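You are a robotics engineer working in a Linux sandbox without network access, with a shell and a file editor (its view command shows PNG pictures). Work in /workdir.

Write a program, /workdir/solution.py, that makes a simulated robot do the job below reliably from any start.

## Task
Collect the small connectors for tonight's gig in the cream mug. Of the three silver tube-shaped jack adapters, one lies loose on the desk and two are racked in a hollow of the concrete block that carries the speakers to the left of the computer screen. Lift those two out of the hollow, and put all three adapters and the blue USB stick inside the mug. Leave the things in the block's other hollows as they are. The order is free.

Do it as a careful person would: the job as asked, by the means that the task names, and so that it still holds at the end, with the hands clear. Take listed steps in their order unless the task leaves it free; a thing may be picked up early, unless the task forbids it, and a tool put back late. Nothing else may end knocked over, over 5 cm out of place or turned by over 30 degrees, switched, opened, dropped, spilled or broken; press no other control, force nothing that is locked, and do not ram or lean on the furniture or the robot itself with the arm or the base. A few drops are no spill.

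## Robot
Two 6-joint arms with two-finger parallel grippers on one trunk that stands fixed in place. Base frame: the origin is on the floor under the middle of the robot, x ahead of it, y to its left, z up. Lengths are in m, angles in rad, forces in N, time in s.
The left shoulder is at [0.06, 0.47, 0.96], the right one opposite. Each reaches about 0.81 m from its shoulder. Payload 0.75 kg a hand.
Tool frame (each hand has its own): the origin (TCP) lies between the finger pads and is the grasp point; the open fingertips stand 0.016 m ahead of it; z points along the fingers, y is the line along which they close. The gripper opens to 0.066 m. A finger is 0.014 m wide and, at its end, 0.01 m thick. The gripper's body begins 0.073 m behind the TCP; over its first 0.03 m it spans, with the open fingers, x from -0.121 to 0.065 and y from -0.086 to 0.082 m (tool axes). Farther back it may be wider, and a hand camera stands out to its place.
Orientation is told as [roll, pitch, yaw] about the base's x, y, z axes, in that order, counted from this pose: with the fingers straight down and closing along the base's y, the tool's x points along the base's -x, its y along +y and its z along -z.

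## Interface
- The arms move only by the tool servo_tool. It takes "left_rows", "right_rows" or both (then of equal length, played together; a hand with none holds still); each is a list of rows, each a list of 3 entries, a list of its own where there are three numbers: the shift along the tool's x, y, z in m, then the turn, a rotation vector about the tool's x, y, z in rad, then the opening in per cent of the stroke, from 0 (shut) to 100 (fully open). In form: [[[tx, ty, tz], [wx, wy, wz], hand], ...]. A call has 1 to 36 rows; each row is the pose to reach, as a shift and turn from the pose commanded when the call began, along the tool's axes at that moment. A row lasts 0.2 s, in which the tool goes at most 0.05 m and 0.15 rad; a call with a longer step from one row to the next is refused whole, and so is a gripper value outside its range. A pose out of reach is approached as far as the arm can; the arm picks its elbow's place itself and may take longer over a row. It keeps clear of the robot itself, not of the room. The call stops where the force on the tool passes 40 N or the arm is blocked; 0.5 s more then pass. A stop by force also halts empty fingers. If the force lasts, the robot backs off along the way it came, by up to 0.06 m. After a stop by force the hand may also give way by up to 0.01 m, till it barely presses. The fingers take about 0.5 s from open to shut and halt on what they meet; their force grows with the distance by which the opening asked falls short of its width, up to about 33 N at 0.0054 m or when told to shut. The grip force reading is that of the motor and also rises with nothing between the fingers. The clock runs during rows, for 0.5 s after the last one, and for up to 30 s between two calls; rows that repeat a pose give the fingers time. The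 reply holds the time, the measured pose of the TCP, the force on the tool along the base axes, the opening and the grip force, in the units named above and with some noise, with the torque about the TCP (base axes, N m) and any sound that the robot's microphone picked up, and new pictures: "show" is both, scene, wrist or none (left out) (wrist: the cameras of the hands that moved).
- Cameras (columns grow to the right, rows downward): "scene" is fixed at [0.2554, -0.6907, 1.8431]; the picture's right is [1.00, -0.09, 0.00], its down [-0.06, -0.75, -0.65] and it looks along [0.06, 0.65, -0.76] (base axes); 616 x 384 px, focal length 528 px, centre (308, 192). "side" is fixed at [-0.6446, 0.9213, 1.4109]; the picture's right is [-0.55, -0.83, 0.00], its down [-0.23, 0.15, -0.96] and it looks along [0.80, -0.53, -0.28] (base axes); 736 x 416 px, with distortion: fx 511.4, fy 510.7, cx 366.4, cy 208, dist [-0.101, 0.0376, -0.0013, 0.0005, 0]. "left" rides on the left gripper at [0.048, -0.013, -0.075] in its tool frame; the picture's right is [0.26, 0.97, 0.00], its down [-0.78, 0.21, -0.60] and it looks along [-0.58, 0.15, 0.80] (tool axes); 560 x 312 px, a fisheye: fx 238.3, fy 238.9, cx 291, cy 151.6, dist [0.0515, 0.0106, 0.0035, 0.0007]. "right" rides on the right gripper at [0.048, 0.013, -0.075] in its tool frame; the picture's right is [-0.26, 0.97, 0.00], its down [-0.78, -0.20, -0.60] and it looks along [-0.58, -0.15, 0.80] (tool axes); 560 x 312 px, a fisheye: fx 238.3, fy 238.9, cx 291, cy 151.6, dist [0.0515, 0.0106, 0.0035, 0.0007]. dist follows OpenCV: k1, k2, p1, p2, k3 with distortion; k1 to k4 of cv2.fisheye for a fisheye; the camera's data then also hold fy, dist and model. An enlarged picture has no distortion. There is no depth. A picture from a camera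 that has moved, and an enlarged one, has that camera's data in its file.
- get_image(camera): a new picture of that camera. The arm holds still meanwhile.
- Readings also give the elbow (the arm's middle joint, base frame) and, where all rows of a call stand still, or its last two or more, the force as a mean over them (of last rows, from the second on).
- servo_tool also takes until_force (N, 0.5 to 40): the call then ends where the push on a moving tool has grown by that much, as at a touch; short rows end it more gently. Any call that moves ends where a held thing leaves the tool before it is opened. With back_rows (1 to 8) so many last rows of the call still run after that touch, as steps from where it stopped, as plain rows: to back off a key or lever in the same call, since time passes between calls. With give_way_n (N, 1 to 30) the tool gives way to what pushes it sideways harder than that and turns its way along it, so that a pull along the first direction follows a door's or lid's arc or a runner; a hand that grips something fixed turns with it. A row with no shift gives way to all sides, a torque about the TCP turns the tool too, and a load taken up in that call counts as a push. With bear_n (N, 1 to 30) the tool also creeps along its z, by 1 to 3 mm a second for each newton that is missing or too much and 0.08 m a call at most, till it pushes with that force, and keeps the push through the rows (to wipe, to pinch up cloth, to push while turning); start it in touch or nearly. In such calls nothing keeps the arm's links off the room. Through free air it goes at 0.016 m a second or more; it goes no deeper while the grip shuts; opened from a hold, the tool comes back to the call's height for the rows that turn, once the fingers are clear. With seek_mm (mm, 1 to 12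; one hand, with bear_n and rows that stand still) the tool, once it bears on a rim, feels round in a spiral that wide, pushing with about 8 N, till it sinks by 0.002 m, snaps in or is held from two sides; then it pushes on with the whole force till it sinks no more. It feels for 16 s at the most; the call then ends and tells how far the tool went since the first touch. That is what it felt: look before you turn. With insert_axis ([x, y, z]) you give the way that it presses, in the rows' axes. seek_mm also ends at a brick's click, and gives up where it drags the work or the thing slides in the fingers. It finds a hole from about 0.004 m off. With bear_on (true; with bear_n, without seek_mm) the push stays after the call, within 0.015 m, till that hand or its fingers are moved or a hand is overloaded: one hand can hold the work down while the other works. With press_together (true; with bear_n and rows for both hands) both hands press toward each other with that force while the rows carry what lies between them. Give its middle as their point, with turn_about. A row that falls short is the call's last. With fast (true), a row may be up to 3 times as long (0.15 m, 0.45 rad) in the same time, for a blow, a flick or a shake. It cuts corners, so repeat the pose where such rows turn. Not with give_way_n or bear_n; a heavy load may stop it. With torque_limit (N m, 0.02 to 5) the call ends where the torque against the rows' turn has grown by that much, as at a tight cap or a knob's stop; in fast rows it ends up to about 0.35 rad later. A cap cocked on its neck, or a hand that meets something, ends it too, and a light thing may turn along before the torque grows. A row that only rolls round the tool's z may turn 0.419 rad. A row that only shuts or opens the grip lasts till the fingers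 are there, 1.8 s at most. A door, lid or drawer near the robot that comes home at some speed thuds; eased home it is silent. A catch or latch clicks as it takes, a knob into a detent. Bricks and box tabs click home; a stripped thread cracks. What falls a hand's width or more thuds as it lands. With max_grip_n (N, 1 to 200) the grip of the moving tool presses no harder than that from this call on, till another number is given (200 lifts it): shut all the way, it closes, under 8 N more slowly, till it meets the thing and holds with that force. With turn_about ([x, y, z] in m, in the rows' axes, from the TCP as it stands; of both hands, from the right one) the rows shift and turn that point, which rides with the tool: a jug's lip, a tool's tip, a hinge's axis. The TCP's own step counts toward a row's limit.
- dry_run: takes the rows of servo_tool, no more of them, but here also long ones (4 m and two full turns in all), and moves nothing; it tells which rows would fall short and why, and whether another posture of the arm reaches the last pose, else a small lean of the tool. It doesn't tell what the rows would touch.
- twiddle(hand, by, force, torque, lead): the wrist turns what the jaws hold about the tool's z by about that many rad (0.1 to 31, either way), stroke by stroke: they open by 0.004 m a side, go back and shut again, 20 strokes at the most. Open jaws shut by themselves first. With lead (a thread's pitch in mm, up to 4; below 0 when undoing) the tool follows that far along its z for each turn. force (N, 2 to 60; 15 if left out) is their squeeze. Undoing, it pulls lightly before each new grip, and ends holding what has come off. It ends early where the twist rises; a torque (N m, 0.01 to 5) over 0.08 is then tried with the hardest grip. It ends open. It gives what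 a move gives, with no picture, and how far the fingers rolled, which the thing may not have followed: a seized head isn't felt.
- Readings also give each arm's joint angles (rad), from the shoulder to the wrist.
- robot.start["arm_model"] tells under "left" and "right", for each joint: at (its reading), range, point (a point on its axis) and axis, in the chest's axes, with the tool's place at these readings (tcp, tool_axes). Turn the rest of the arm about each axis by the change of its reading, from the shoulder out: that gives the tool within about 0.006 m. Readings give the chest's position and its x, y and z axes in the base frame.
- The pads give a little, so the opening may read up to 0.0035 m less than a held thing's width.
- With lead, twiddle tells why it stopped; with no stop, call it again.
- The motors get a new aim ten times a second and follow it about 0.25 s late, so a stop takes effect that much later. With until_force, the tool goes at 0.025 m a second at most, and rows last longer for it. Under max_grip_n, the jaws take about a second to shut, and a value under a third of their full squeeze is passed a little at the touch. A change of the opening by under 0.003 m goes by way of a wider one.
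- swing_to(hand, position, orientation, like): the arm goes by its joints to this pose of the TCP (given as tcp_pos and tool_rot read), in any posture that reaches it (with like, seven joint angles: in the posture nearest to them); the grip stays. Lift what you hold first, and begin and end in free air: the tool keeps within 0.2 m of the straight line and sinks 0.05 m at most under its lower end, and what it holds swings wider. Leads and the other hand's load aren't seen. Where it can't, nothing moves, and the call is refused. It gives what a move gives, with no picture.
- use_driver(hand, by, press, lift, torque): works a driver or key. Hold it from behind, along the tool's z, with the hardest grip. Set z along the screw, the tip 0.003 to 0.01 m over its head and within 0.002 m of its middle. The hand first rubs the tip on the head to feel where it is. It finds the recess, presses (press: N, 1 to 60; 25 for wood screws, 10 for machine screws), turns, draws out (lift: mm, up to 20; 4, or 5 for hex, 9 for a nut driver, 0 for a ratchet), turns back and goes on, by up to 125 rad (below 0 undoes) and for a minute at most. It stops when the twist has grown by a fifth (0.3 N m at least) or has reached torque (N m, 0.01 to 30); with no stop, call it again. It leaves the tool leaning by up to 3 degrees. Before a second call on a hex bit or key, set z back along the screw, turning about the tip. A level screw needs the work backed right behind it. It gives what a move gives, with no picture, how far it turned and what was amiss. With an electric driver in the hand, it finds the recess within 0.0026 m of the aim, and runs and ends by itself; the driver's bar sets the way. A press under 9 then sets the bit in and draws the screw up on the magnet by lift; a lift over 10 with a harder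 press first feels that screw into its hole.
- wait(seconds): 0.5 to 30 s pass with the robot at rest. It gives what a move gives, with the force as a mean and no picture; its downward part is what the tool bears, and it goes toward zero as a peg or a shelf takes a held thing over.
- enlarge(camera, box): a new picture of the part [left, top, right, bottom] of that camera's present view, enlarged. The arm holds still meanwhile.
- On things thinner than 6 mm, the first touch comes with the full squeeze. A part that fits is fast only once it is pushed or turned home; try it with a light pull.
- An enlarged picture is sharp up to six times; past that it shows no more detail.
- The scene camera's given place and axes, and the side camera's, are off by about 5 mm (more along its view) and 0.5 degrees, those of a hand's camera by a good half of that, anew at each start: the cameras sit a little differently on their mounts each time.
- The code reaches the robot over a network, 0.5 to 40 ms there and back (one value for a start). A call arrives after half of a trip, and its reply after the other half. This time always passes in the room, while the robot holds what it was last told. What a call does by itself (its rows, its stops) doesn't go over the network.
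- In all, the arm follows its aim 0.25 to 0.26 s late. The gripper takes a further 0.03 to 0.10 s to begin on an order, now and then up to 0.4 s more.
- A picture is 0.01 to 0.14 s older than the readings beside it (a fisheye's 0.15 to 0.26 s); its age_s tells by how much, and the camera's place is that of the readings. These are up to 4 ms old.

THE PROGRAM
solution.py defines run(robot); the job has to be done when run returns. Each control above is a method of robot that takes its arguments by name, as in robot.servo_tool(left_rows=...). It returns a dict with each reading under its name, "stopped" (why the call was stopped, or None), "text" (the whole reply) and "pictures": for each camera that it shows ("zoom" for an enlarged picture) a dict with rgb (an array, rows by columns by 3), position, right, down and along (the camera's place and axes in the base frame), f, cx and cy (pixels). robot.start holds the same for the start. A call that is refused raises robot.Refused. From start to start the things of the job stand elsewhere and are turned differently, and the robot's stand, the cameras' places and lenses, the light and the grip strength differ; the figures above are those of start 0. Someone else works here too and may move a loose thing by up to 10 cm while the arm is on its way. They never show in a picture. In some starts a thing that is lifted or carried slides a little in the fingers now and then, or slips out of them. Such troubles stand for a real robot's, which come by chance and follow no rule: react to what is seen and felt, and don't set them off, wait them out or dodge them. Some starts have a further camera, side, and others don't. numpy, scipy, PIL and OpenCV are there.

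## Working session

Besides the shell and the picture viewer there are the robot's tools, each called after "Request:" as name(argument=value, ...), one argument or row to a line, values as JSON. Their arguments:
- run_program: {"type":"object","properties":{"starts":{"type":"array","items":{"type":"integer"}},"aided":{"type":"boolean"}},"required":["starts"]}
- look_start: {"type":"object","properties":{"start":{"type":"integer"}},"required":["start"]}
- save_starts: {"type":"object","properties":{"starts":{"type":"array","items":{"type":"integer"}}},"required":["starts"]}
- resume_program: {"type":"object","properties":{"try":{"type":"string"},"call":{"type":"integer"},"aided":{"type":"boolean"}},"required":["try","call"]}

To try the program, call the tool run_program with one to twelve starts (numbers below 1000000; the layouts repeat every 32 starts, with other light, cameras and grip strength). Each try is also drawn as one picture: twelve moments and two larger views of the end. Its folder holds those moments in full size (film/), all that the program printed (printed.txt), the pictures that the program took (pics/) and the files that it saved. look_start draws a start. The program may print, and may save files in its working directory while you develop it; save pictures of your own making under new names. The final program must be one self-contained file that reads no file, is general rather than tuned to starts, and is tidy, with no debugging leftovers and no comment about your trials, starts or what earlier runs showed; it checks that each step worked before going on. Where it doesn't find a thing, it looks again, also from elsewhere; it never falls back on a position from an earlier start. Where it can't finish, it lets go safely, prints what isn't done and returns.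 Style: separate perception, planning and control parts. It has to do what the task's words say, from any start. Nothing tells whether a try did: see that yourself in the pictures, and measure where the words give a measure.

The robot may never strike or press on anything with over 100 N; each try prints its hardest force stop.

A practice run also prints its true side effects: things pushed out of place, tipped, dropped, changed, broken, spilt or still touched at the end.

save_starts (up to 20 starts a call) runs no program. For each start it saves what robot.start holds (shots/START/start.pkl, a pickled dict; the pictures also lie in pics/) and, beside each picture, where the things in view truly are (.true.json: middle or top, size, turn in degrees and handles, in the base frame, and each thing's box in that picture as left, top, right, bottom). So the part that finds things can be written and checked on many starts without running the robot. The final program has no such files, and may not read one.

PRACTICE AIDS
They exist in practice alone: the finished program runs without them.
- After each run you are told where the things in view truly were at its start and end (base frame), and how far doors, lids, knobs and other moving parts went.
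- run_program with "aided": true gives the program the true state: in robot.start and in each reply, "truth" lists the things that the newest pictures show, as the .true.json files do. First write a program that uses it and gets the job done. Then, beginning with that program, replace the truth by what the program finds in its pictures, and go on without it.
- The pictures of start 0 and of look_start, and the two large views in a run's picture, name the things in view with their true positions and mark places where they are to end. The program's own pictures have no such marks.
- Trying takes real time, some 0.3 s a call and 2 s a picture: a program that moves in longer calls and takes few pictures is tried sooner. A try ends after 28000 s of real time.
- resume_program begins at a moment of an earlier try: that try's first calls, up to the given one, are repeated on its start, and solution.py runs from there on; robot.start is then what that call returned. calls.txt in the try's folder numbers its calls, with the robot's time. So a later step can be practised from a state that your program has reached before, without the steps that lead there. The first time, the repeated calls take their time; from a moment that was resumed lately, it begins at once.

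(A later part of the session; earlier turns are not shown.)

```bash
cd /workdir; cat src/50_control.py
```

```text
# =============================================================================
# Control
# =============================================================================

ROW_TIME = 0.2


class Arm:
    """One arm, steered by its joints so that their sag and friction can be made up for.

    A driven joint stops short of its command by its sag and by its friction band.
    Both come from a model of the load, with a part that is learnt while moving.
    """

    SETTLED = np.array([0.0012, 0.0015, 0.002, 0.004, 0.003, 0.006])
    MOST_LEARNT = np.array([0.02, 0.008])

    def __init__(self, robot, side):
        self.robot, self.side = robot, side
        self.learnt = np.zeros((6, 2))
        self.doubt = np.tile(np.diag([0.005, 0.002]) ** 2, (6, 1, 1))
        self.held = None
        self.read(robot.start)
        self.grip = 100.0 * min(self.opening / STROKE, 1.0)
        self.synchronise()

    def read(self, reply):
        angles = reply[self.side + "_tool_rot"]
        self.tool = pose(reply[self.side + "_tcp_pos"], Rotation.from_euler("xyz", angles).as_matrix() @ FINGERS_DOWN)
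        self.joint_readings = reply[self.side + "_joint angles"]
        self.joints = joint_angles(self.tool, self.side)
        if self.joints is None:
            self.joints = np.delete(self.joint_readings, 2)
        self.opening = reply[self.side + "_opening"]

    def hand(self):
        """Points of the hand and of what it holds, in the tool frame."""
        return np.vstack([hand_points(self.opening)] + ([self.held.points()] if self.held else []))

    def synchronise(self):
        """Command the pose that the hand has, so that the command is known exactly."""
        self.driven = np.zeros(6)
        self.command = self.command_for(self.joints, 0)
        angles = Rotation.from_matrix(self.command[:3, :3] @ FINGERS_DOWN).as_euler("xyz")
        with contextlib.suppress(self.robot.Refused):
            self.read(self.robot.swing_to(hand=self.side, position=self.command[:3, 3].tolist(),
                                          orientation=angles.tolist(), like=list(self.joint_readings)))

    def command_for(self, joints, driven):
        """The pose to command so that joints driven one way (or 0: at rest) come to these angles."""
        _, wrist, tool = arm_points(joints, self.side)
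        lever = np.hypot(*((wrist + tool[:3, 3]) / 2 - SHOULDER[self.side])[:2])
        sag = self.learnt[:, 0] + [0, 0.008 - 0.068 * lever, -0.006, 0, 0, 0]
        band = self.learnt[:, 1] + [0.002, 0.003 + 0.033 * lever, 0.006, 0.003, 0.003, 0.002]
        return tool_pose(joints + sag + driven * band, self.side)

    def learn(self, short, distance):
        """Update each driven joint's sag and band from how far it fell short (a Kalman step)."""
        self.doubt[:, 0, 0] += (0.0005 + 0.015 * min(distance, 0.5)) ** 2
        for joint in np.flatnonzero(self.driven):
            effect = np.array([1, self.driven[joint]])
            gain = self.doubt[joint] @ effect / (effect @ self.doubt[joint] @ effect + 0.002 ** 2)
            self.learnt[joint] = np.clip(self.learnt[joint] + gain * short[joint], -self.MOST_LEARNT, self.MOST_LEARNT)
            self.doubt[joint] += np.diag([0, 0.0003 ** 2]) - np.outer(gain, effect @ self.doubt[joint])

    def send(self, commands):
        """Play tool poses as rows."""
        for first in range(0, len(commands), 36):
            part = commands[first:first + 36]
            steps = [inverse(self.command) @ command for command in part]
            rows = [[step[:3, 3].tolist(), turn_vector(step[:3, :3]).tolist(), self.grip] for step in steps]
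            reply = self.robot.servo_tool(**{self.side + "_rows": rows})
            self.command = part[-1]
            self.read(reply)
            if reply["stopped"] or "out of reach" in reply["text"]:
                self.synchronise()
                raise Setback(reply["stopped"] or "out of reach")

    def follow(self, path, free=True):
        """Drive through joint angles.

        A free move, one without a touch, is learnt from and ends with the joints eased
        into the middle of their friction bands, where they do not creep.
        """
        start = reached = self.joints
        commands = [self.command]
        for joints in path:
            change = joints - reached
            self.driven = np.where(np.abs(change) > self.SETTLED, np.sign(change), self.driven)
            if len(commands) == 1:
                commands.append(self.command_for(start, self.driven))
            reached = np.where(change * self.driven > 0, joints, reached)
            commands.append(self.command_for(reached, self.driven))
        commands += [commands[-1]] * 2
        if free:
            commands.append(self.command_for(reached, 0))
        self.send(in_rows(commands))
        if free:
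            self.learn(reached - self.joints, np.abs(reached - start).max())
            self.driven = np.zeros(6)

    def settle(self, target, within):
        """Correct what is left of a move, unless something is in the way."""
        goal, learnt, misses = self.solve(target), self.learnt.copy(), []
        for _ in range(4):
            miss = inverse(self.tool) @ target
            misses.append(max(np.linalg.norm(place(miss, TIP) - TIP), np.linalg.norm(turn_vector(miss[:3, :3])) / 20))
            if misses[-1] < within:
                return
            if len(misses) > 2 and misses[-1] > 0.7 * misses[-3]:
                self.learnt = learnt
                return
            self.follow([goal])

    def solve(self, target):
        joints = joint_angles(target, self.side)
        if joints is None or (joints < JOINT_LOW).any() or (joints > JOINT_HIGH).any():
            raise Setback("a pose is out of reach")
        return joints

    def travel(self, target, room=None):
        """Go to a pose by the joints, round the room's obstacles if they are known."""
        goal = self.solve(target)
        self.follow((plan_route(room, self.joints, goal, self.hand()) if room else joint_line(self.joints, goal))[1:])
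        self.settle(target, 0.005)

    def move(self, target, speed=0.05, within=0.0008):
        """Go to a pose in a straight line."""
        self.follow(self.line_to(target, speed))
        self.settle(target, within)

    def press(self, target, speed=0.015):
        """Go towards a pose in a straight line, as far as the soft joints push."""
        self.follow(self.line_to(target, speed), free=False)

    def line_to(self, target, speed):
        path = np.array([self.solve(step) for step in straight_line(self.tool, target, speed * ROW_TIME)])
        if np.abs(np.diff(path, axis=0, prepend=[self.joints])).max() > 0.8:
            raise Setback("the wrist would have to flip")
        return path

    def touch_down(self, farthest):
        """Go on along the fingers in small steps until the hand is held up; gives the level of the touch."""
        start, hand = self.tool, self.hand()
        level = lowest(start, hand)
        for depth in np.arange(0.003, farthest, 0.003):
            goal, before = backed(start, depth / start[2, 2]), level
            self.press(goal)
            level = lowest(self.tool, hand)
            if level - lowest(goal, hand) > 0.0035 and before - level < 0.0012:
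                return level
        raise Setback("the fingers did not meet the desk")

    def set_opening(self, opening):
        self.grip = float(np.clip(100 * opening / STROKE, 0, 100))
        self.send([self.command] * 3)

    def feels_something(self):
        """Shut the fingers and tell whether something is between them."""
        self.set_opening(0)
        return self.opening > 0.003


def in_rows(poses):
    """The poses after the first, with more between them where a step is too long for one row."""
    return [step for start, end in zip(poses, poses[1:]) for step in straight_line(start, end, 0.045, 0.14)]


class Eyes:
    """The camera on the working hand."""

    def __init__(self, robot, arm):
        self.robot, self.arm = robot, arm
        self.mount = np.eye(4)
        self.wide = None

    def view_of(self, picture):
        return View(picture, self.arm.tool, self.arm.opening, self.mount, self.arm.held)

    def look(self):
        self.wide = self.view_of(self.robot.get_image(camera="left")["pictures"]["left"])
        return self.wide

    def look_closely(self, points):
        """An enlarged picture round these points."""
        size = self.wide.size
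        pixels = self.wide.pixels(place(self.wide.hand @ inverse(self.arm.tool), points))
        half = np.clip(np.ptp(pixels, axis=0).max() / 2, size[0] / 12, size.min() / 2)
        middle = np.clip((pixels.min(0) + pixels.max(0)) / 2, half, size - half)
        box = [int(edge) for edge in np.r_[middle - half, middle + half]]
        return self.view_of(self.robot.enlarge(camera="left", box=box)["pictures"]["zoom"])
```

```bash
cd /workdir; cat src/60_job.py
```

```text
# =============================================================================
# The job
# =============================================================================

PARKED = pose((0.2, -0.55, 1.15), FINGERS_DOWN)
CALIBRATION_POSES = [pose((0.3, 0.55, 1.1), pointing(heading * DEG, dip * DEG))
                     for heading, dip in ((55, 28), (75, 40), (30, 60))]
SURVEY_POSES = [pose(position, pointing(heading * DEG, 25 * DEG)) for position, heading in
                (((0.33, 0.25, 1.08), 10), ((0.33, 0.45, 1.08), 15), ((0.3, 0.1, 1.1), 25), ((0.33, 0.65, 1.1), 10))]
DESK_SPOTS = (      # in the workplace's frame: ahead, left, and the side to look from
    (-0.15, -0.19, 0), (-0.17, -0.03, 0), (-0.06, -0.13, 0.5), (-0.18, -0.33, 0), (-0.06, -0.28, -0.5),
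    (-0.15, -0.19, 0.9), (-0.15, -0.19, -0.9))
HOLLOW_VIEWPOINTS = ((-0.06, 0.038, 0.03), (-0.06, -0.033, 0.03), (-0.055, 0.0, 0.02))
HOOK_STROKES = (    # aside, lower
    (0, 0), (0, 0.0015), (0.003, 0.0015), (-0.003, 0.0015), (0, 0.003), (0.005, 0.003), (-0.005, 0.003))
MOST_TRIES = 5


class Job:
    def __init__(self, robot):
        self.robot = robot
        self.arm = Arm(robot, "left")
        self.eyes = Eyes(robot, self.arm)
        self.room = None
        self.mug_known = False
        self.way_out = None
        self.wanted = {ADAPTER: 3, STICK: 1}
        self.strokes = list(HOOK_STROKES)

    # --- the order of work ---------------------------------------------------

    def run(self):
        preparations = self.park_other_arm, self.calibrate, self.locate_block, self.locate_mug
        if all(self.persist(step) for step in preparations):
            self.collect()
        if self.arm.held:
            self.persist(self.put_down)
        self.persist(self.stand_clear)
        missing = [f"{count} x {shape.name}" for shape, count in self.wanted.items() if count]
        print("Not put in the mug: " + ", ".join(missing) if missing else "All four connectors are in the mug.")

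    def collect(self):
        """Empty the hollow and the desk; go round again for what has gone astray."""
        sources = [self.fetch_racked] + [functools.partial(self.fetch_loose, shape) for shape in self.wanted]
        for _ in range(3):
            for fetch in sources:
                for _ in range(MOST_TRIES):
                    self.persist(fetch)
                    if not self.arm.held:
                        break
                    self.persist(self.deliver)
                    if self.arm.held:
                        return
            if not any(self.wanted.values()):
                return

    def persist(self, step):
        """Try a step until it works, and tell whether it did."""
        for _ in range(MOST_TRIES):
            try:
                step()
                return True
            except (Setback, self.robot.Refused) as setback:
                print(f"Setback: {setback}")
                with contextlib.suppress(Setback, self.robot.Refused):
                    self.check_grip()
                    self.back_out()
        return False

    def check_grip(self):
        if self.arm.held and not self.arm.feels_something():
            print(f"The {self.arm.held.shape.name} is no longer in the fingers.")
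            self.arm.held = None

    def back_out(self):
        if self.way_out:
            self.way_out()
            self.way_out = None

    def go(self, target):
        self.back_out()
        self.arm.travel(target, self.room)

    def grip(self, connector, frame=np.eye(4)):
        """Shut the fingers on a connector whose pose is given in that frame."""
        shape, before = connector.shape, self.arm.opening
        if not self.arm.feels_something() or self.arm.opening > shape.width + 0.007:
            self.arm.set_opening(before)
            raise Setback(f"the fingers did not get the {shape.name}")
        self.arm.held = as_held(connector, inverse(frame) @ self.arm.tool)

    # --- getting ready, and ending -------------------------------------------

    def park_other_arm(self):
        Arm(self.robot, "right").travel(PARKED)

    def calibrate(self):
        for tool in CALIBRATION_POSES:
            self.arm.travel(tool)
            self.arm.set_opening(STROKE)
            self.eyes.mount = np.eye(4)
            round_tips = lattice((-0.015, 0.015), (-0.04, 0.04), (0, -0.015))
            views = [self.eyes.look(), self.eyes.look_closely(place(self.arm.tool, TIP + round_tips))]
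            self.arm.set_opening(0.022)
            views.append(self.eyes.look_closely(place(self.arm.tool, TIP + 0.6 * round_tips)))
            self.eyes.mount, merit = find_mount(views)
            if merit > 0.55:
                return
        raise Setback("the camera does not make out the fingers")

    def locate_block(self):
        for tool in SURVEY_POSES:
            self.arm.travel(tool)
            self.arm.set_opening(STROKE)
            block, merit = find_block(self.eyes.look())
            if merit > 0.6:
                self.room = Room(block)
                return
        raise Setback("the concrete block was not found")

    def put_down(self):
        """Lay what the hand holds on the desk, away from the mug."""
        spots = [self.room.spot(-0.19, left) for left in (-0.08, -0.19, -0.3)]
        spot = max(spots, key=lambda spot: min(self.room.from_mug(spot), 0.15))
        tool = hand_at(spot, 65 * DEG, heading_of(spot - SHOULDER["left"]))
        above = backed_up_to(tool, self.arm.hand(), self.room.desk + TRAVEL_HEIGHT)
        self.go(above)
        self.way_out = functools.partial(self.arm.move, above, 0.1, 0.005)
        self.arm.move(backed_up_to(tool, self.arm.hand(), self.room.desk + 0.025), 0.1, 0.003)
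        self.arm.touch_down(0.06)
        self.arm.set_opening(self.arm.opening + 0.015)
        self.arm.held = None

    def stand_clear(self):
        self.go(SURVEY_POSES[0])

    # --- the hollow ----------------------------------------------------------

    def fetch_racked(self):
        """Take an adapter out of the hollow; if another lies too deep, pull that one forward with it."""
        while self.wanted[ADAPTER]:
            faces = self.look_into_hollow()
            deep = [face for face in faces[0 if self.arm.held else 1:]
                    if self.strokes and not plan_barrel_grasp(self.room, face, 0.006)]
            if faces and not self.arm.held:
                at_edge = faces[0][0] < -HOOK_OVERHANG / 2
                self.take_barrel(faces[0], plan_hook_grasp(self.room, faces[0]) if deep and at_edge
                                 else plan_barrel_grasp(self.room, faces[0], 0.003))
            if not deep:
                return
            if is_hook(self.arm.held):
                self.pull_forward(deep[0])
            else:
                self.lay_at_edge()

    def sight_block(self, leeway=0.008):
        view = self.eyes.look()
        for slack in (leeway, 0.03):
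            block, merit = fit_block(view, self.room.block, slack)
            if merit > 0.6:
                self.room.block = block
                return
        raise Setback("the block's hollows were not recognised")

    def steer(self, target, within=0.001):
        """Bring the hand to a pose in the block's frame, by eye."""
        for _ in range(3):
            self.arm.move(self.room.block @ target)
            self.sight_block()
            if np.linalg.norm(place(self.arm.tool, TIP) - place(self.room.block @ target, TIP)) < within:
                return

    def in_block_frame(self):
        return inverse(self.room.block) @ self.arm.tool

    def draw_back(self):
        """Lift the fingers a little and draw them straight out of the hollow."""
        here = self.in_block_frame()
        depth = place(here, HEEL)[0] + 0.05
        if depth > 0.01:
            self.arm.move(self.room.block @ shifted(here, (-min(depth, 0.006), 0, 0.002)), within=0.003)
            self.arm.move(self.room.block @ shifted(here, (-depth, 0, 0.005)), within=0.003)

    def leave_hollow(self):
        self.draw_back()
        self.arm.move(self.room.block @ hand_at((-0.1, -0.025, 0.025), 20 * DEG), 0.12, 0.005)

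    def look_into_hollow(self):
        """The faces of the adapters in the hollow, nearest first."""
        if self.way_out == self.leave_hollow:
            self.draw_back()
        else:
            self.go(self.room.block @ hand_at((-0.13, 0, 0.05), 25 * DEG))
            self.sight_block(0.03)
            self.way_out = self.leave_hollow
        if not self.arm.held:
            self.arm.set_opening(STROKE)
        views = []
        for heel in HOLLOW_VIEWPOINTS:
            self.arm.move(self.room.block @ hand_at(heel, 20 * DEG), 0.1, 0.004)
            self.sight_block(0.008 if views else 0.02)
            views.append(self.eyes.look_closely(place(self.room.block, 1.15 * MOUTHS[0])))
            views[-1].block = self.room.block
        return sorted((face for merit, face in find_barrel_faces(views, 0) if merit > 0.42), key=lambda face: face[0])

    def enter(self, target, lead, stops):
        """Steer to a pose along the hollow, with halts where the leading point is at these depths."""
        depth = place(target, lead)[0]
        for stop in stops:
            self.steer(shifted(target, (stop - depth) * X), 0.0015)
        self.steer(target)

    def take_barrel(self, face, grasp):
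        if grasp is None:
            raise Setback("an adapter lies too deep for the fingers")
        self.arm.set_opening(grasp.opening)
        stops = [min(face[0], 0) - 0.012] + [face[0] - 0.008] * int(face[0] > 0.018)
        self.enter(grasp.tool, HEEL, stops)
        self.grip(Connector(ADAPTER, pose(np.r_[face[:2], resting_height(face[1], 0)])), self.room.block)

    def lay_at_edge(self):
        """Lay the held adapter in the mouth with its barrel overhanging, to be taken again from below."""
        down = pose((-HOOK_OVERHANG, 0, AXIS_HEIGHT)) @ inverse(self.arm.held.pose)
        self.arm.move(self.room.block @ shifted(self.in_block_frame(), 0.003 * Z), within=0.002)
        self.steer(shifted(down, 0.003 * Z))
        self.arm.press(self.room.block @ shifted(down, -0.001 * Z))
        self.arm.set_opening(0.022)
        self.arm.held = None

    def pull_forward(self, face):
        """Hook the held adapter's pin behind the barrel with this face, and pull."""
        held = self.arm.held
        over, down, drawn = plan_hook_stroke(self.room, held, self.arm.opening, face, *self.strokes.pop(0))
        self.arm.move(self.room.block @ shifted(self.in_block_frame(), 0.006 * Z), within=0.003)
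        self.enter(over, held.at(ADAPTER.length), (0.02, face[0] - 0.005))
        self.arm.press(self.room.block @ down)
        self.arm.press(self.room.block @ drawn, 0.025)
        self.arm.move(self.room.block @ shifted(drawn, 0.009 * Z), within=0.002)

    # --- the desk ------------------------------------------------------------

    def desk_views(self, spots):
        """Look at these spots of the desk one after the other: yields the spot and the picture."""
        for ahead, left, side in spots:
            spot = self.room.spot(ahead, left)
            tool = plan_view(self.room, spot, side)
            if tool is not None:
                self.go(tool)
                if not self.arm.held:
                    self.arm.set_opening(STROKE)
                yield spot, self.eyes.look()

    def search(self, shape):
        """A connector of this shape on the desk, or None. One look will do if none is missing."""
        if not self.mug_known:
            self.locate_mug()
        for spot, view in self.desk_views(DESK_SPOTS if self.wanted[shape] else DESK_SPOTS[:1]):
            self.note_mug(view)
            for merit, guess in find_connectors(view, shape, spot, 0.16, 0.0015, count=4):
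                if merit > 0.3 and self.room.on_desk(guess.points()) and self.room.in_sight(view.camera[:3, 3], guess.middle()):
                    zoom = self.eyes.look_closely(guess.middle() + circle(0.06))
                    merit, found = find_connectors(zoom, shape, guess.middle() - shape.height / 2 * Z, 0.012, 0.001)[0]
                    if merit > 0.45:
                        return with_plug(zoom, found) if shape.blue else found
        return None

    def sight_connector(self, view, connector, desk, reach):
        """The connector as this picture shows it, lying on a desk at that level."""
        middle, camera = connector.middle(), view.camera[:3, 3]
        level = desk + connector.shape.height / 2
        around = camera + (middle - camera) * (level - camera[2]) / (middle[2] - camera[2])
        headings = heading_of(connector.pose[:3, 0]) + span(-20, 20, 4) * DEG
        for merit, found in find_connectors(view, connector.shape, np.r_[around[:2], desk], reach, 0.0007, headings):
            if merit > 0.3:
                return found
        raise Setback(f"the {connector.shape.name} is not where it was")

    def fetch_loose(self, shape):
        connector = None if self.arm.held else self.search(shape)
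        if connector is None:
            return
        desk = connector.pose[2, 3] - shape.height / 2
        for _ in range(3):
            grasp = plan_desk_grasp(self.room, connector)
            hand = hand_points(grasp.opening)
            self.go(stand_off(connector.pose @ grasp.tool, hand))
            view = self.eyes.look()
            connector = self.sight_connector(view, connector, desk, 0.035)
            self.note_mug(view)
            if approach_gap(self.room, connector.pose @ grasp.tool, hand) > min(grasp.gap - 0.004, 0.006):
                break
        else:
            raise Setback(f"the hand has no room at the {shape.name}")
        self.arm.set_opening(grasp.opening)
        self.way_out = self.rise
        for height in (0.06, 0.025):
            self.arm.move(backed_up_to(connector.pose @ grasp.tool, hand, desk + height), 0.08, 0.002)
            connector = self.sight_connector(self.eyes.look(), connector, desk, 0.015)
        for _ in range(3):
            self.arm.move(backed_up_to(connector.pose @ grasp.tool, hand, lowest(self.arm.tool, hand)), within=0.001)
            desk = self.arm.touch_down(0.05)
            connector = self.sight_connector(self.eyes.look(), connector, desk, 0.012)
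            miss = place(inverse(connector.pose), place(self.arm.tool, TIP)) - place(grasp.tool, TIP)
            if abs(miss[0]) < 0.003 and abs(miss[1]) < 0.002:
                break
            self.arm.move(backed_up_to(self.arm.tool, hand, desk + 0.005), within=0.003)
        else:
            raise Setback(f"the fingers did not get round the {shape.name}")
        sink = 0.001 + (grasp.opening - shape.width) / 2 * abs(self.arm.tool[2, 1])
        self.arm.press(shifted(self.arm.tool, -sink * Z))
        self.grip(connector)

    def rise(self):
        """Draw back along the fingers to the height for travel."""
        self.arm.move(backed_up_to(self.arm.tool, self.arm.hand(), self.room.desk + TRAVEL_HEIGHT), 0.1, 0.005)

    # --- the mug -------------------------------------------------------------

    def locate_mug(self):
        self.room.mug = None
        for spot, view in self.desk_views(DESK_SPOTS):
            mug, merit = find_mug(view, spot, 0.2)
            if merit > 0.4:
                tool = plan_view(self.room, mug[:3, 3] + 0.04 * Z)
                if tool is not None:
                    self.go(tool)
                    view = self.eyes.look()
                    mug, merit = find_mug(view, mug[:3, 3], 0.12)
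            if merit > 0.45:
                self.room.mug, self.mug_known = with_handle(view, mug), True
                return
        raise Setback("the mug was not found")

    def note_mug(self, view):
        """Update the mug's place if the picture shows it, and tell whether it does."""
        mug, merit = find_mug(view, self.room.mug[:3, 3], 0.13)
        if merit <= 0.45:
            return False
        shift = mug[:3, 3] - self.room.mug[:3, 3]
        if np.linalg.norm(shift[:2]) > 0.04:
            self.mug_known = False
            raise Setback("the mug is not where it was")
        self.room.mug = shifted(self.room.mug, shift)
        return True

    def sight_rim(self):
        mug, merit = fit_mug(self.eyes.look(), self.room.mug)
        if merit < 0.4:
            raise Setback("the mug's rim was not recognised")
        self.room.mug = mug

    def deliver(self):
        """Lower the held connector into the mug and let it go there."""
        self.back_out()
        self.check_grip()
        held = self.arm.held
        if not held:
            return
        if not self.mug_known:
            self.locate_mug()
        opening = max(self.arm.opening, held.shape.width) + RELEASE_PLAY
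        hand = np.vstack([hand_points(opening), held.points()])
        entry = plan_release(self.room, hand, held, self.arm.joints)
        self.go(release_way(self.room.mug, entry, hand)[0])
        if not self.note_mug(self.eyes.look()):
            self.mug_known = False
            raise Setback("the mug is not in view")
        self.way_out = self.rise
        self.arm.move(release_way(self.room.mug, entry, hand)[1], 0.08, 0.002)
        self.sight_rim()
        _, over, inside = release_way(self.room.mug, entry, hand)
        self.arm.move(over, within=0.001)
        self.way_out = functools.partial(self.arm.move, shifted(over, 0.02 * Z), 0.1, 0.005)
        self.arm.move(inside, within=0.002)
        self.sight_rim()
        if np.linalg.norm((place(self.arm.tool, held.middle()) - self.room.mug[:3, 3])[:2]) > 0.025:
            raise Setback("the hand is not in the middle of the mug")
        self.arm.set_opening(opening)
        self.back_out()
        if self.arm.feels_something():
            raise Setback(f"the {held.shape.name} is still in the fingers")
        self.arm.held = None
        self.wanted[held.shape] = max(self.wanted[held.shape] - 1, 0)
        print(f"A {held.shape.name} is in the mug.")


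def run(robot):
    Job(robot).run()
```

```bash
cd /workdir; cat src/10_geometry.py
```

```text
"""Collect three jack adapters and a USB stick in the mug.

The left arm does the work. Its readings are a few degrees off, so every close
move is steered by the hand camera, against the outline of a known shape.
The parts are: geometry, perception, planning, control and the job itself.
Lengths are in m, angles in rad; a pose is a 4 x 4 matrix.
"""
import contextlib
import dataclasses
import functools
import itertools

import cv2
import numpy as np
from scipy.spatial.transform import Rotation

# =============================================================================
# Geometry: poses, the arm, and the shapes of the hand and of the things
# =============================================================================

X, Y, Z = np.eye(3)
DEG = np.pi / 180
FINGERS_DOWN = np.diag([-1.0, 1.0, -1.0])


def unit(vector):
    return vector / np.linalg.norm(vector, axis=-1, keepdims=True)


def turn(vector):
    return Rotation.from_rotvec(vector).as_matrix()


def turn_vector(rotation):
    return Rotation.from_matrix(rotation).as_rotvec()


def pose(position=(0, 0, 0), rotation=np.eye(3)):
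    matrix = np.eye(4)
    matrix[:3, :3], matrix[:3, 3] = rotation, position
    return matrix


def nudge(change):
    """The pose for six numbers: a shift and a rotation vector."""
    return pose(change[:3], turn(change[3:6]))


def level_pose(position, heading):
    return pose(position, turn(heading * Z))


def inverse(matrix):
    return pose(-matrix[:3, 3] @ matrix[:3, :3], matrix[:3, :3].T)


def place(matrix, points):
    return np.asarray(points) @ matrix[:3, :3].T + matrix[:3, 3]


def shifted(matrix, shift):
    return pose(shift) @ matrix


def heading_of(vector):
    return np.arctan2(vector[1], vector[0])


def pointing(heading, dip, roll=0.0):
    """Tool axes with the fingers along a heading, dipped below the level.

    At roll 0 the fingers close sideways and the camera hangs below them.
    """
    return turn(heading * Z) @ turn((np.pi / 2 + dip) * Y) @ turn(roll * Z)


def straight_line(start, end, step, angle_step=None, first=False):
    """Poses from just after start, or with first from start itself, up to end."""
    shift, twist = end[:3, 3] - start[:3, 3], turn_vector(start[:3, :3].T @ end[:3, :3])
    count = int(max(np.linalg.norm(shift) / step, np.linalg.norm(twist) / (angle_step or 4 * step))) + 1
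    return [pose(start[:3, 3] + share * shift, start[:3, :3] @ turn(share * twist))
            for share in np.linspace(0, 1, count + 1)[0 if first else 1:]]


def lattice(*axes):
    return np.stack(np.meshgrid(*axes, indexing="ij"), -1).reshape(-1, len(axes))


def span(low, high, step):
    return np.linspace(low, high, int(round((high - low) / step)) + 1)


def box_points(low, high, step):
    """Points all over the faces of a box."""
    points = lattice(*[np.linspace(a, b, int((b - a) / step) + 2) for a, b in zip(low, high)])
    return points[((points == low) | (points == high)).any(1)]


def corner_distance(*beyond):
    """The signed distance from a solid, given how far a point is beyond each of its faces."""
    beyond = np.array(np.broadcast_arrays(*beyond))
    return np.linalg.norm(np.maximum(beyond, 0), axis=0) + np.minimum(beyond.max(0), 0)


def box_distance(points, low, high):
    return corner_distance(*np.moveaxis(np.maximum(low - points, points - high), -1, 0))


def circle(radius, height=0.0, count=48):
    angle = np.arange(count) * 2 * np.pi / count
    return np.column_stack([radius * np.cos(angle), radius * np.sin(angle), height + 0 * angle])


# --- the arm -----------------------------------------------------------------

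SHOULDER = {"left": np.array([0.06, 0.47, 0.96]), "right": np.array([0.06, -0.47, 0.96])}
UPPER_ARM = np.array([0.0596, 0.0, 0.3])
FOREARM = 0.3
WRIST_TO_TCP = 0.1997
JOINT_LOW = np.array([-3.054, -1.815, 0.035, -3.054, -1.833, -3.054])
JOINT_HIGH = np.array([3.054, 1.222, 3.107, 3.054, 2.199, 3.054])


def arm_points(joints, side="left"):
    """The elbow, the wrist and the tool pose for six joint angles."""
    upper = turn(-joints[0] * Z) @ turn(joints[1] * Y)
    fore = upper @ turn(joints[2] * Y)
    tool = fore @ turn(-joints[3] * Z) @ turn(joints[4] * Y) @ turn(-joints[5] * Z)
    elbow = SHOULDER[side] + upper @ UPPER_ARM
    wrist = elbow + FOREARM * fore[:, 2]
    return elbow, wrist, pose(wrist + WRIST_TO_TCP * tool[:, 2], tool)


def tool_pose(joints, side="left"):
    return arm_points(joints, side)[2]


def joint_angles(tool, side="left"):
    """The joint angles of the elbow-up posture for a tool pose, or None."""
    wrist = tool[:3, 3] - WRIST_TO_TCP * tool[:3, 2] - SHOULDER[side]
    upper = np.linalg.norm(UPPER_ARM)
    cosine = (wrist @ wrist - upper ** 2 - FOREARM ** 2) / (2 * upper * FOREARM)
    if abs(cosine) > 1:
        return None
    bend, crank = np.arccos(cosine), np.arctan2(UPPER_ARM[0], UPPER_ARM[2])
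    lean = (np.arctan2(np.hypot(*wrist[:2]), wrist[2])
            - np.arctan2(FOREARM * np.sin(bend), upper + FOREARM * cosine))
    heading = heading_of(wrist)
    rest = (turn(heading * Z) @ turn((lean + bend) * Y)).T @ tool[:3, :3]
    return np.array([-heading, lean - crank, bend + crank, -np.arctan2(rest[1, 2], rest[0, 2]),
                     np.arccos(np.clip(rest[2, 2], -1, 1)), -np.arctan2(rest[2, 1], -rest[2, 0])])


# --- the hand (tool frame) ---------------------------------------------------

STROKE = 0.066
TIP = np.array([0.0043, 0.0, 0.016])        # midway between the fingertips
TIP_HALF_WIDTH = 0.005
HEEL = TIP + TIP_HALF_WIDTH * X             # the tips' corner on the camera's side
CAMERA = np.array([0.048, -0.013, -0.075])
FREE_SIGHT = unit(np.array([-0.27, 0.06, 0.96]))    # the middle of what it sees past the fingers
HAND_BODY = np.vstack([
    box_points((-0.022, -0.077, -0.102), (0.022, 0.077, -0.072), 0.02),     # the fingers' rail
    box_points((-0.121, -0.025, -0.135), (-0.03, 0.025, -0.09), 0.02),      # the bracket
    box_points((0.02, -0.028, -0.095), (0.066, 0.002, -0.068), 0.02),       # the camera
    *[circle(0.038, -back, 10) for back in (0.12, 0.15, 0.18, 0.21)]])      # the wrist


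def finger_edge(back, opening, finger, camera_side, outer):
    """Points on one of a finger's four long edges, so far back from its tip."""
    back = np.asarray(back, float)
    x = TIP_HALF_WIDTH + 0.195 * back if camera_side else -TIP_HALF_WIDTH - 0.365 * back
    y = 0.0003 + 0.442 * back if outer else -0.0002 + 0.098 * back
    return TIP + np.column_stack([x, finger * (opening / 2 + y), -back])


def finger_points(opening, finger):
    """Points all over the hull of one finger."""
    back = span(0, 0.054, 0.003)
    edges = [finger_edge(back, opening, finger, *kind)
             for kind in itertools.product((True, False), repeat=2)]
    root = lattice((-0.0315, 0.0232), (0.007, 0.017, 0.027), (-0.061, -0.066, -0.071))
    foot = lattice((-0.028, 0.014), (0.008, 0.027), (-0.078, -0.087))
    return np.vstack(edges + [TIP + (np.vstack([root, foot]) + opening / 2 * Y) * [1, finger, 1]])


@functools.lru_cache
def fingers(opening):
    return np.vstack([finger_points(opening, finger) for finger in (1, -1)])


def hand_points(opening):
    return np.vstack([fingers(opening), HAND_BODY])


# --- the block (its frame: x into the hollows, y to the left, z up; the origin
#     is on the floor of the leftmost hollow, in the middle of its mouth) ------

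HOLLOWS = ((0.0, 0.0407), (-0.1082, 0.0425), (-0.2173, 0.0412))     # middle, half width
HOLLOW_HEIGHT = 0.0498
HOLLOW_FILLET = 0.0167
BLOCK_SIDES = (-0.305, 0.0916)
BLOCK_FOOT, BLOCK_TOP = -0.022, 0.070


def hollow_outline(middle, half_width, step=0.003):
    """The mouth of a hollow, as a closed run of points."""
    corners = []
    for quarter, (left, up) in enumerate(((1, 1), (-1, 1), (-1, -1), (1, -1))):
        angle = np.linspace(quarter, quarter + 1, 12) * np.pi / 2
        centre = np.array([left * (half_width - HOLLOW_FILLET), up * (HOLLOW_HEIGHT / 2 - HOLLOW_FILLET)])
        corners.append(centre + HOLLOW_FILLET * np.column_stack([np.cos(angle), np.sin(angle)]))
    loop = np.vstack(corners + corners[:1])[:49] + [middle, HOLLOW_HEIGHT / 2]
    run = np.r_[0, np.cumsum(np.linalg.norm(np.diff(loop, axis=0), axis=1))]
    at = np.arange(0, run[-1], step)
    return np.column_stack([0 * at, np.interp(at, run, loop[:, 0]), np.interp(at, run, loop[:, 1])])


def in_hollow(points):
    """How far points in the block's frame are inside the nearest hollow's walls."""
    up = np.abs(points[..., 2] - HOLLOW_HEIGHT / 2) - HOLLOW_HEIGHT / 2 + HOLLOW_FILLET
    return np.max([HOLLOW_FILLET - corner_distance(np.abs(points[..., 1] - middle) - half_width + HOLLOW_FILLET, up)
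                   for middle, half_width in HOLLOWS], axis=0)


# --- the workplace (its frame: the block's origin, turned square to the desk) -

BLOCK_SKEW = 28 * DEG
DESK_LEVEL = -0.194
DESK_CORNER = (-0.283, 0.098)       # its front left one
FURNITURE = (       # turn, low corner, high corner
    (BLOCK_SKEW, (0.0, BLOCK_SIDES[0], BLOCK_FOOT), (0.3, BLOCK_SIDES[1], 0.8)),    # block and speakers
    (0.0, (0.0, -1.5, -0.05), (0.5, 0.11, -0.015)),                                 # shelf
    (0.0, (0.0, 0.07, -0.2), (0.5, 0.11, -0.02)),                                   # its side
    (12 * DEG, (-0.085, -0.013, -0.2), (0.02, 0.09, -0.098)),                       # recorder
    (0.0, (-0.085, -1.5, -0.2), (0.2, -0.355, -0.13)),                              # audio interface
    (0.0, (-0.205, -1.5, -0.2), (0.0, -0.52, -0.17)))                               # keyboard


# --- the mug (its frame: x towards the handle, the origin under its middle) ---

MUG_HEIGHT, MUG_RADIUS, MUG_BORE = 0.095, 0.039, 0.035
HANDLE_BOX = ((0.0, -0.009, 0.018), (0.078, 0.009, 0.088))
HANDLE_LOOP = np.array([(0.05, 0, 0.08), (0.06, 0, 0.078), (0.068, 0, 0.07), (0.072, 0, 0.056), (0.068, 0, 0.042)])


# --- the connectors (frame: x along the thing, z up; the origin is in the
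#     middle of the blunt end) -------------------------------------------------

@dataclasses.dataclass(frozen=True)
class Shape:
    """A thick body with a thin plug."""
    name: str
    length: float
    body_length: float
    width: float
    height: float
    plug_width: float
    grips: tuple        # where along it the fingers may take it, best first
    blue: bool

    def parts(self):
        """The body's and the plug's box."""
        body, plug = np.array([0, self.width, self.height]) / 2, np.array([0, self.plug_width, self.height / 2]) / 2
        return (-body, body + self.body_length * X), (self.body_length * X - plug, plug + self.length * X)

    def points(self):
        return np.vstack([box_points(low, high, 0.02) for low, high in self.parts()])


ADAPTER = Shape("jack adapter", 0.048, 0.018, 0.0125, 0.0113, 0.0064, (0.01,), False)
STICK = Shape("USB stick", 0.052, 0.040, 0.018, 0.009, 0.012, (0.021, 0.012, 0.029), True)
AXIS_HEIGHT = ADAPTER.height / 2
BARREL_RADIUS, SOCKET_RADIUS, PIN_RADIUS = 0.006, 0.0018, ADAPTER.plug_width / 2


@dataclasses.dataclass
class Connector:
    shape: Shape
    pose: np.ndarray

    def points(self):
        return place(self.pose, self.shape.points())

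    def at(self, along):
        return place(self.pose, along * X)

    def middle(self):
        return self.at(self.shape.length / 2)

    def seen_from(self, frame):
        return Connector(self.shape, inverse(frame) @ self.pose)


def ring(radius, first=0.0, last=2 * np.pi, count=32):
    """Points of a circle round the x axis, counted from the top."""
    angle = np.linspace(first, last, count, endpoint=False) + (last - first) / count / 2
    return radius * np.column_stack([0 * angle, np.sin(angle), np.cos(angle)])
```

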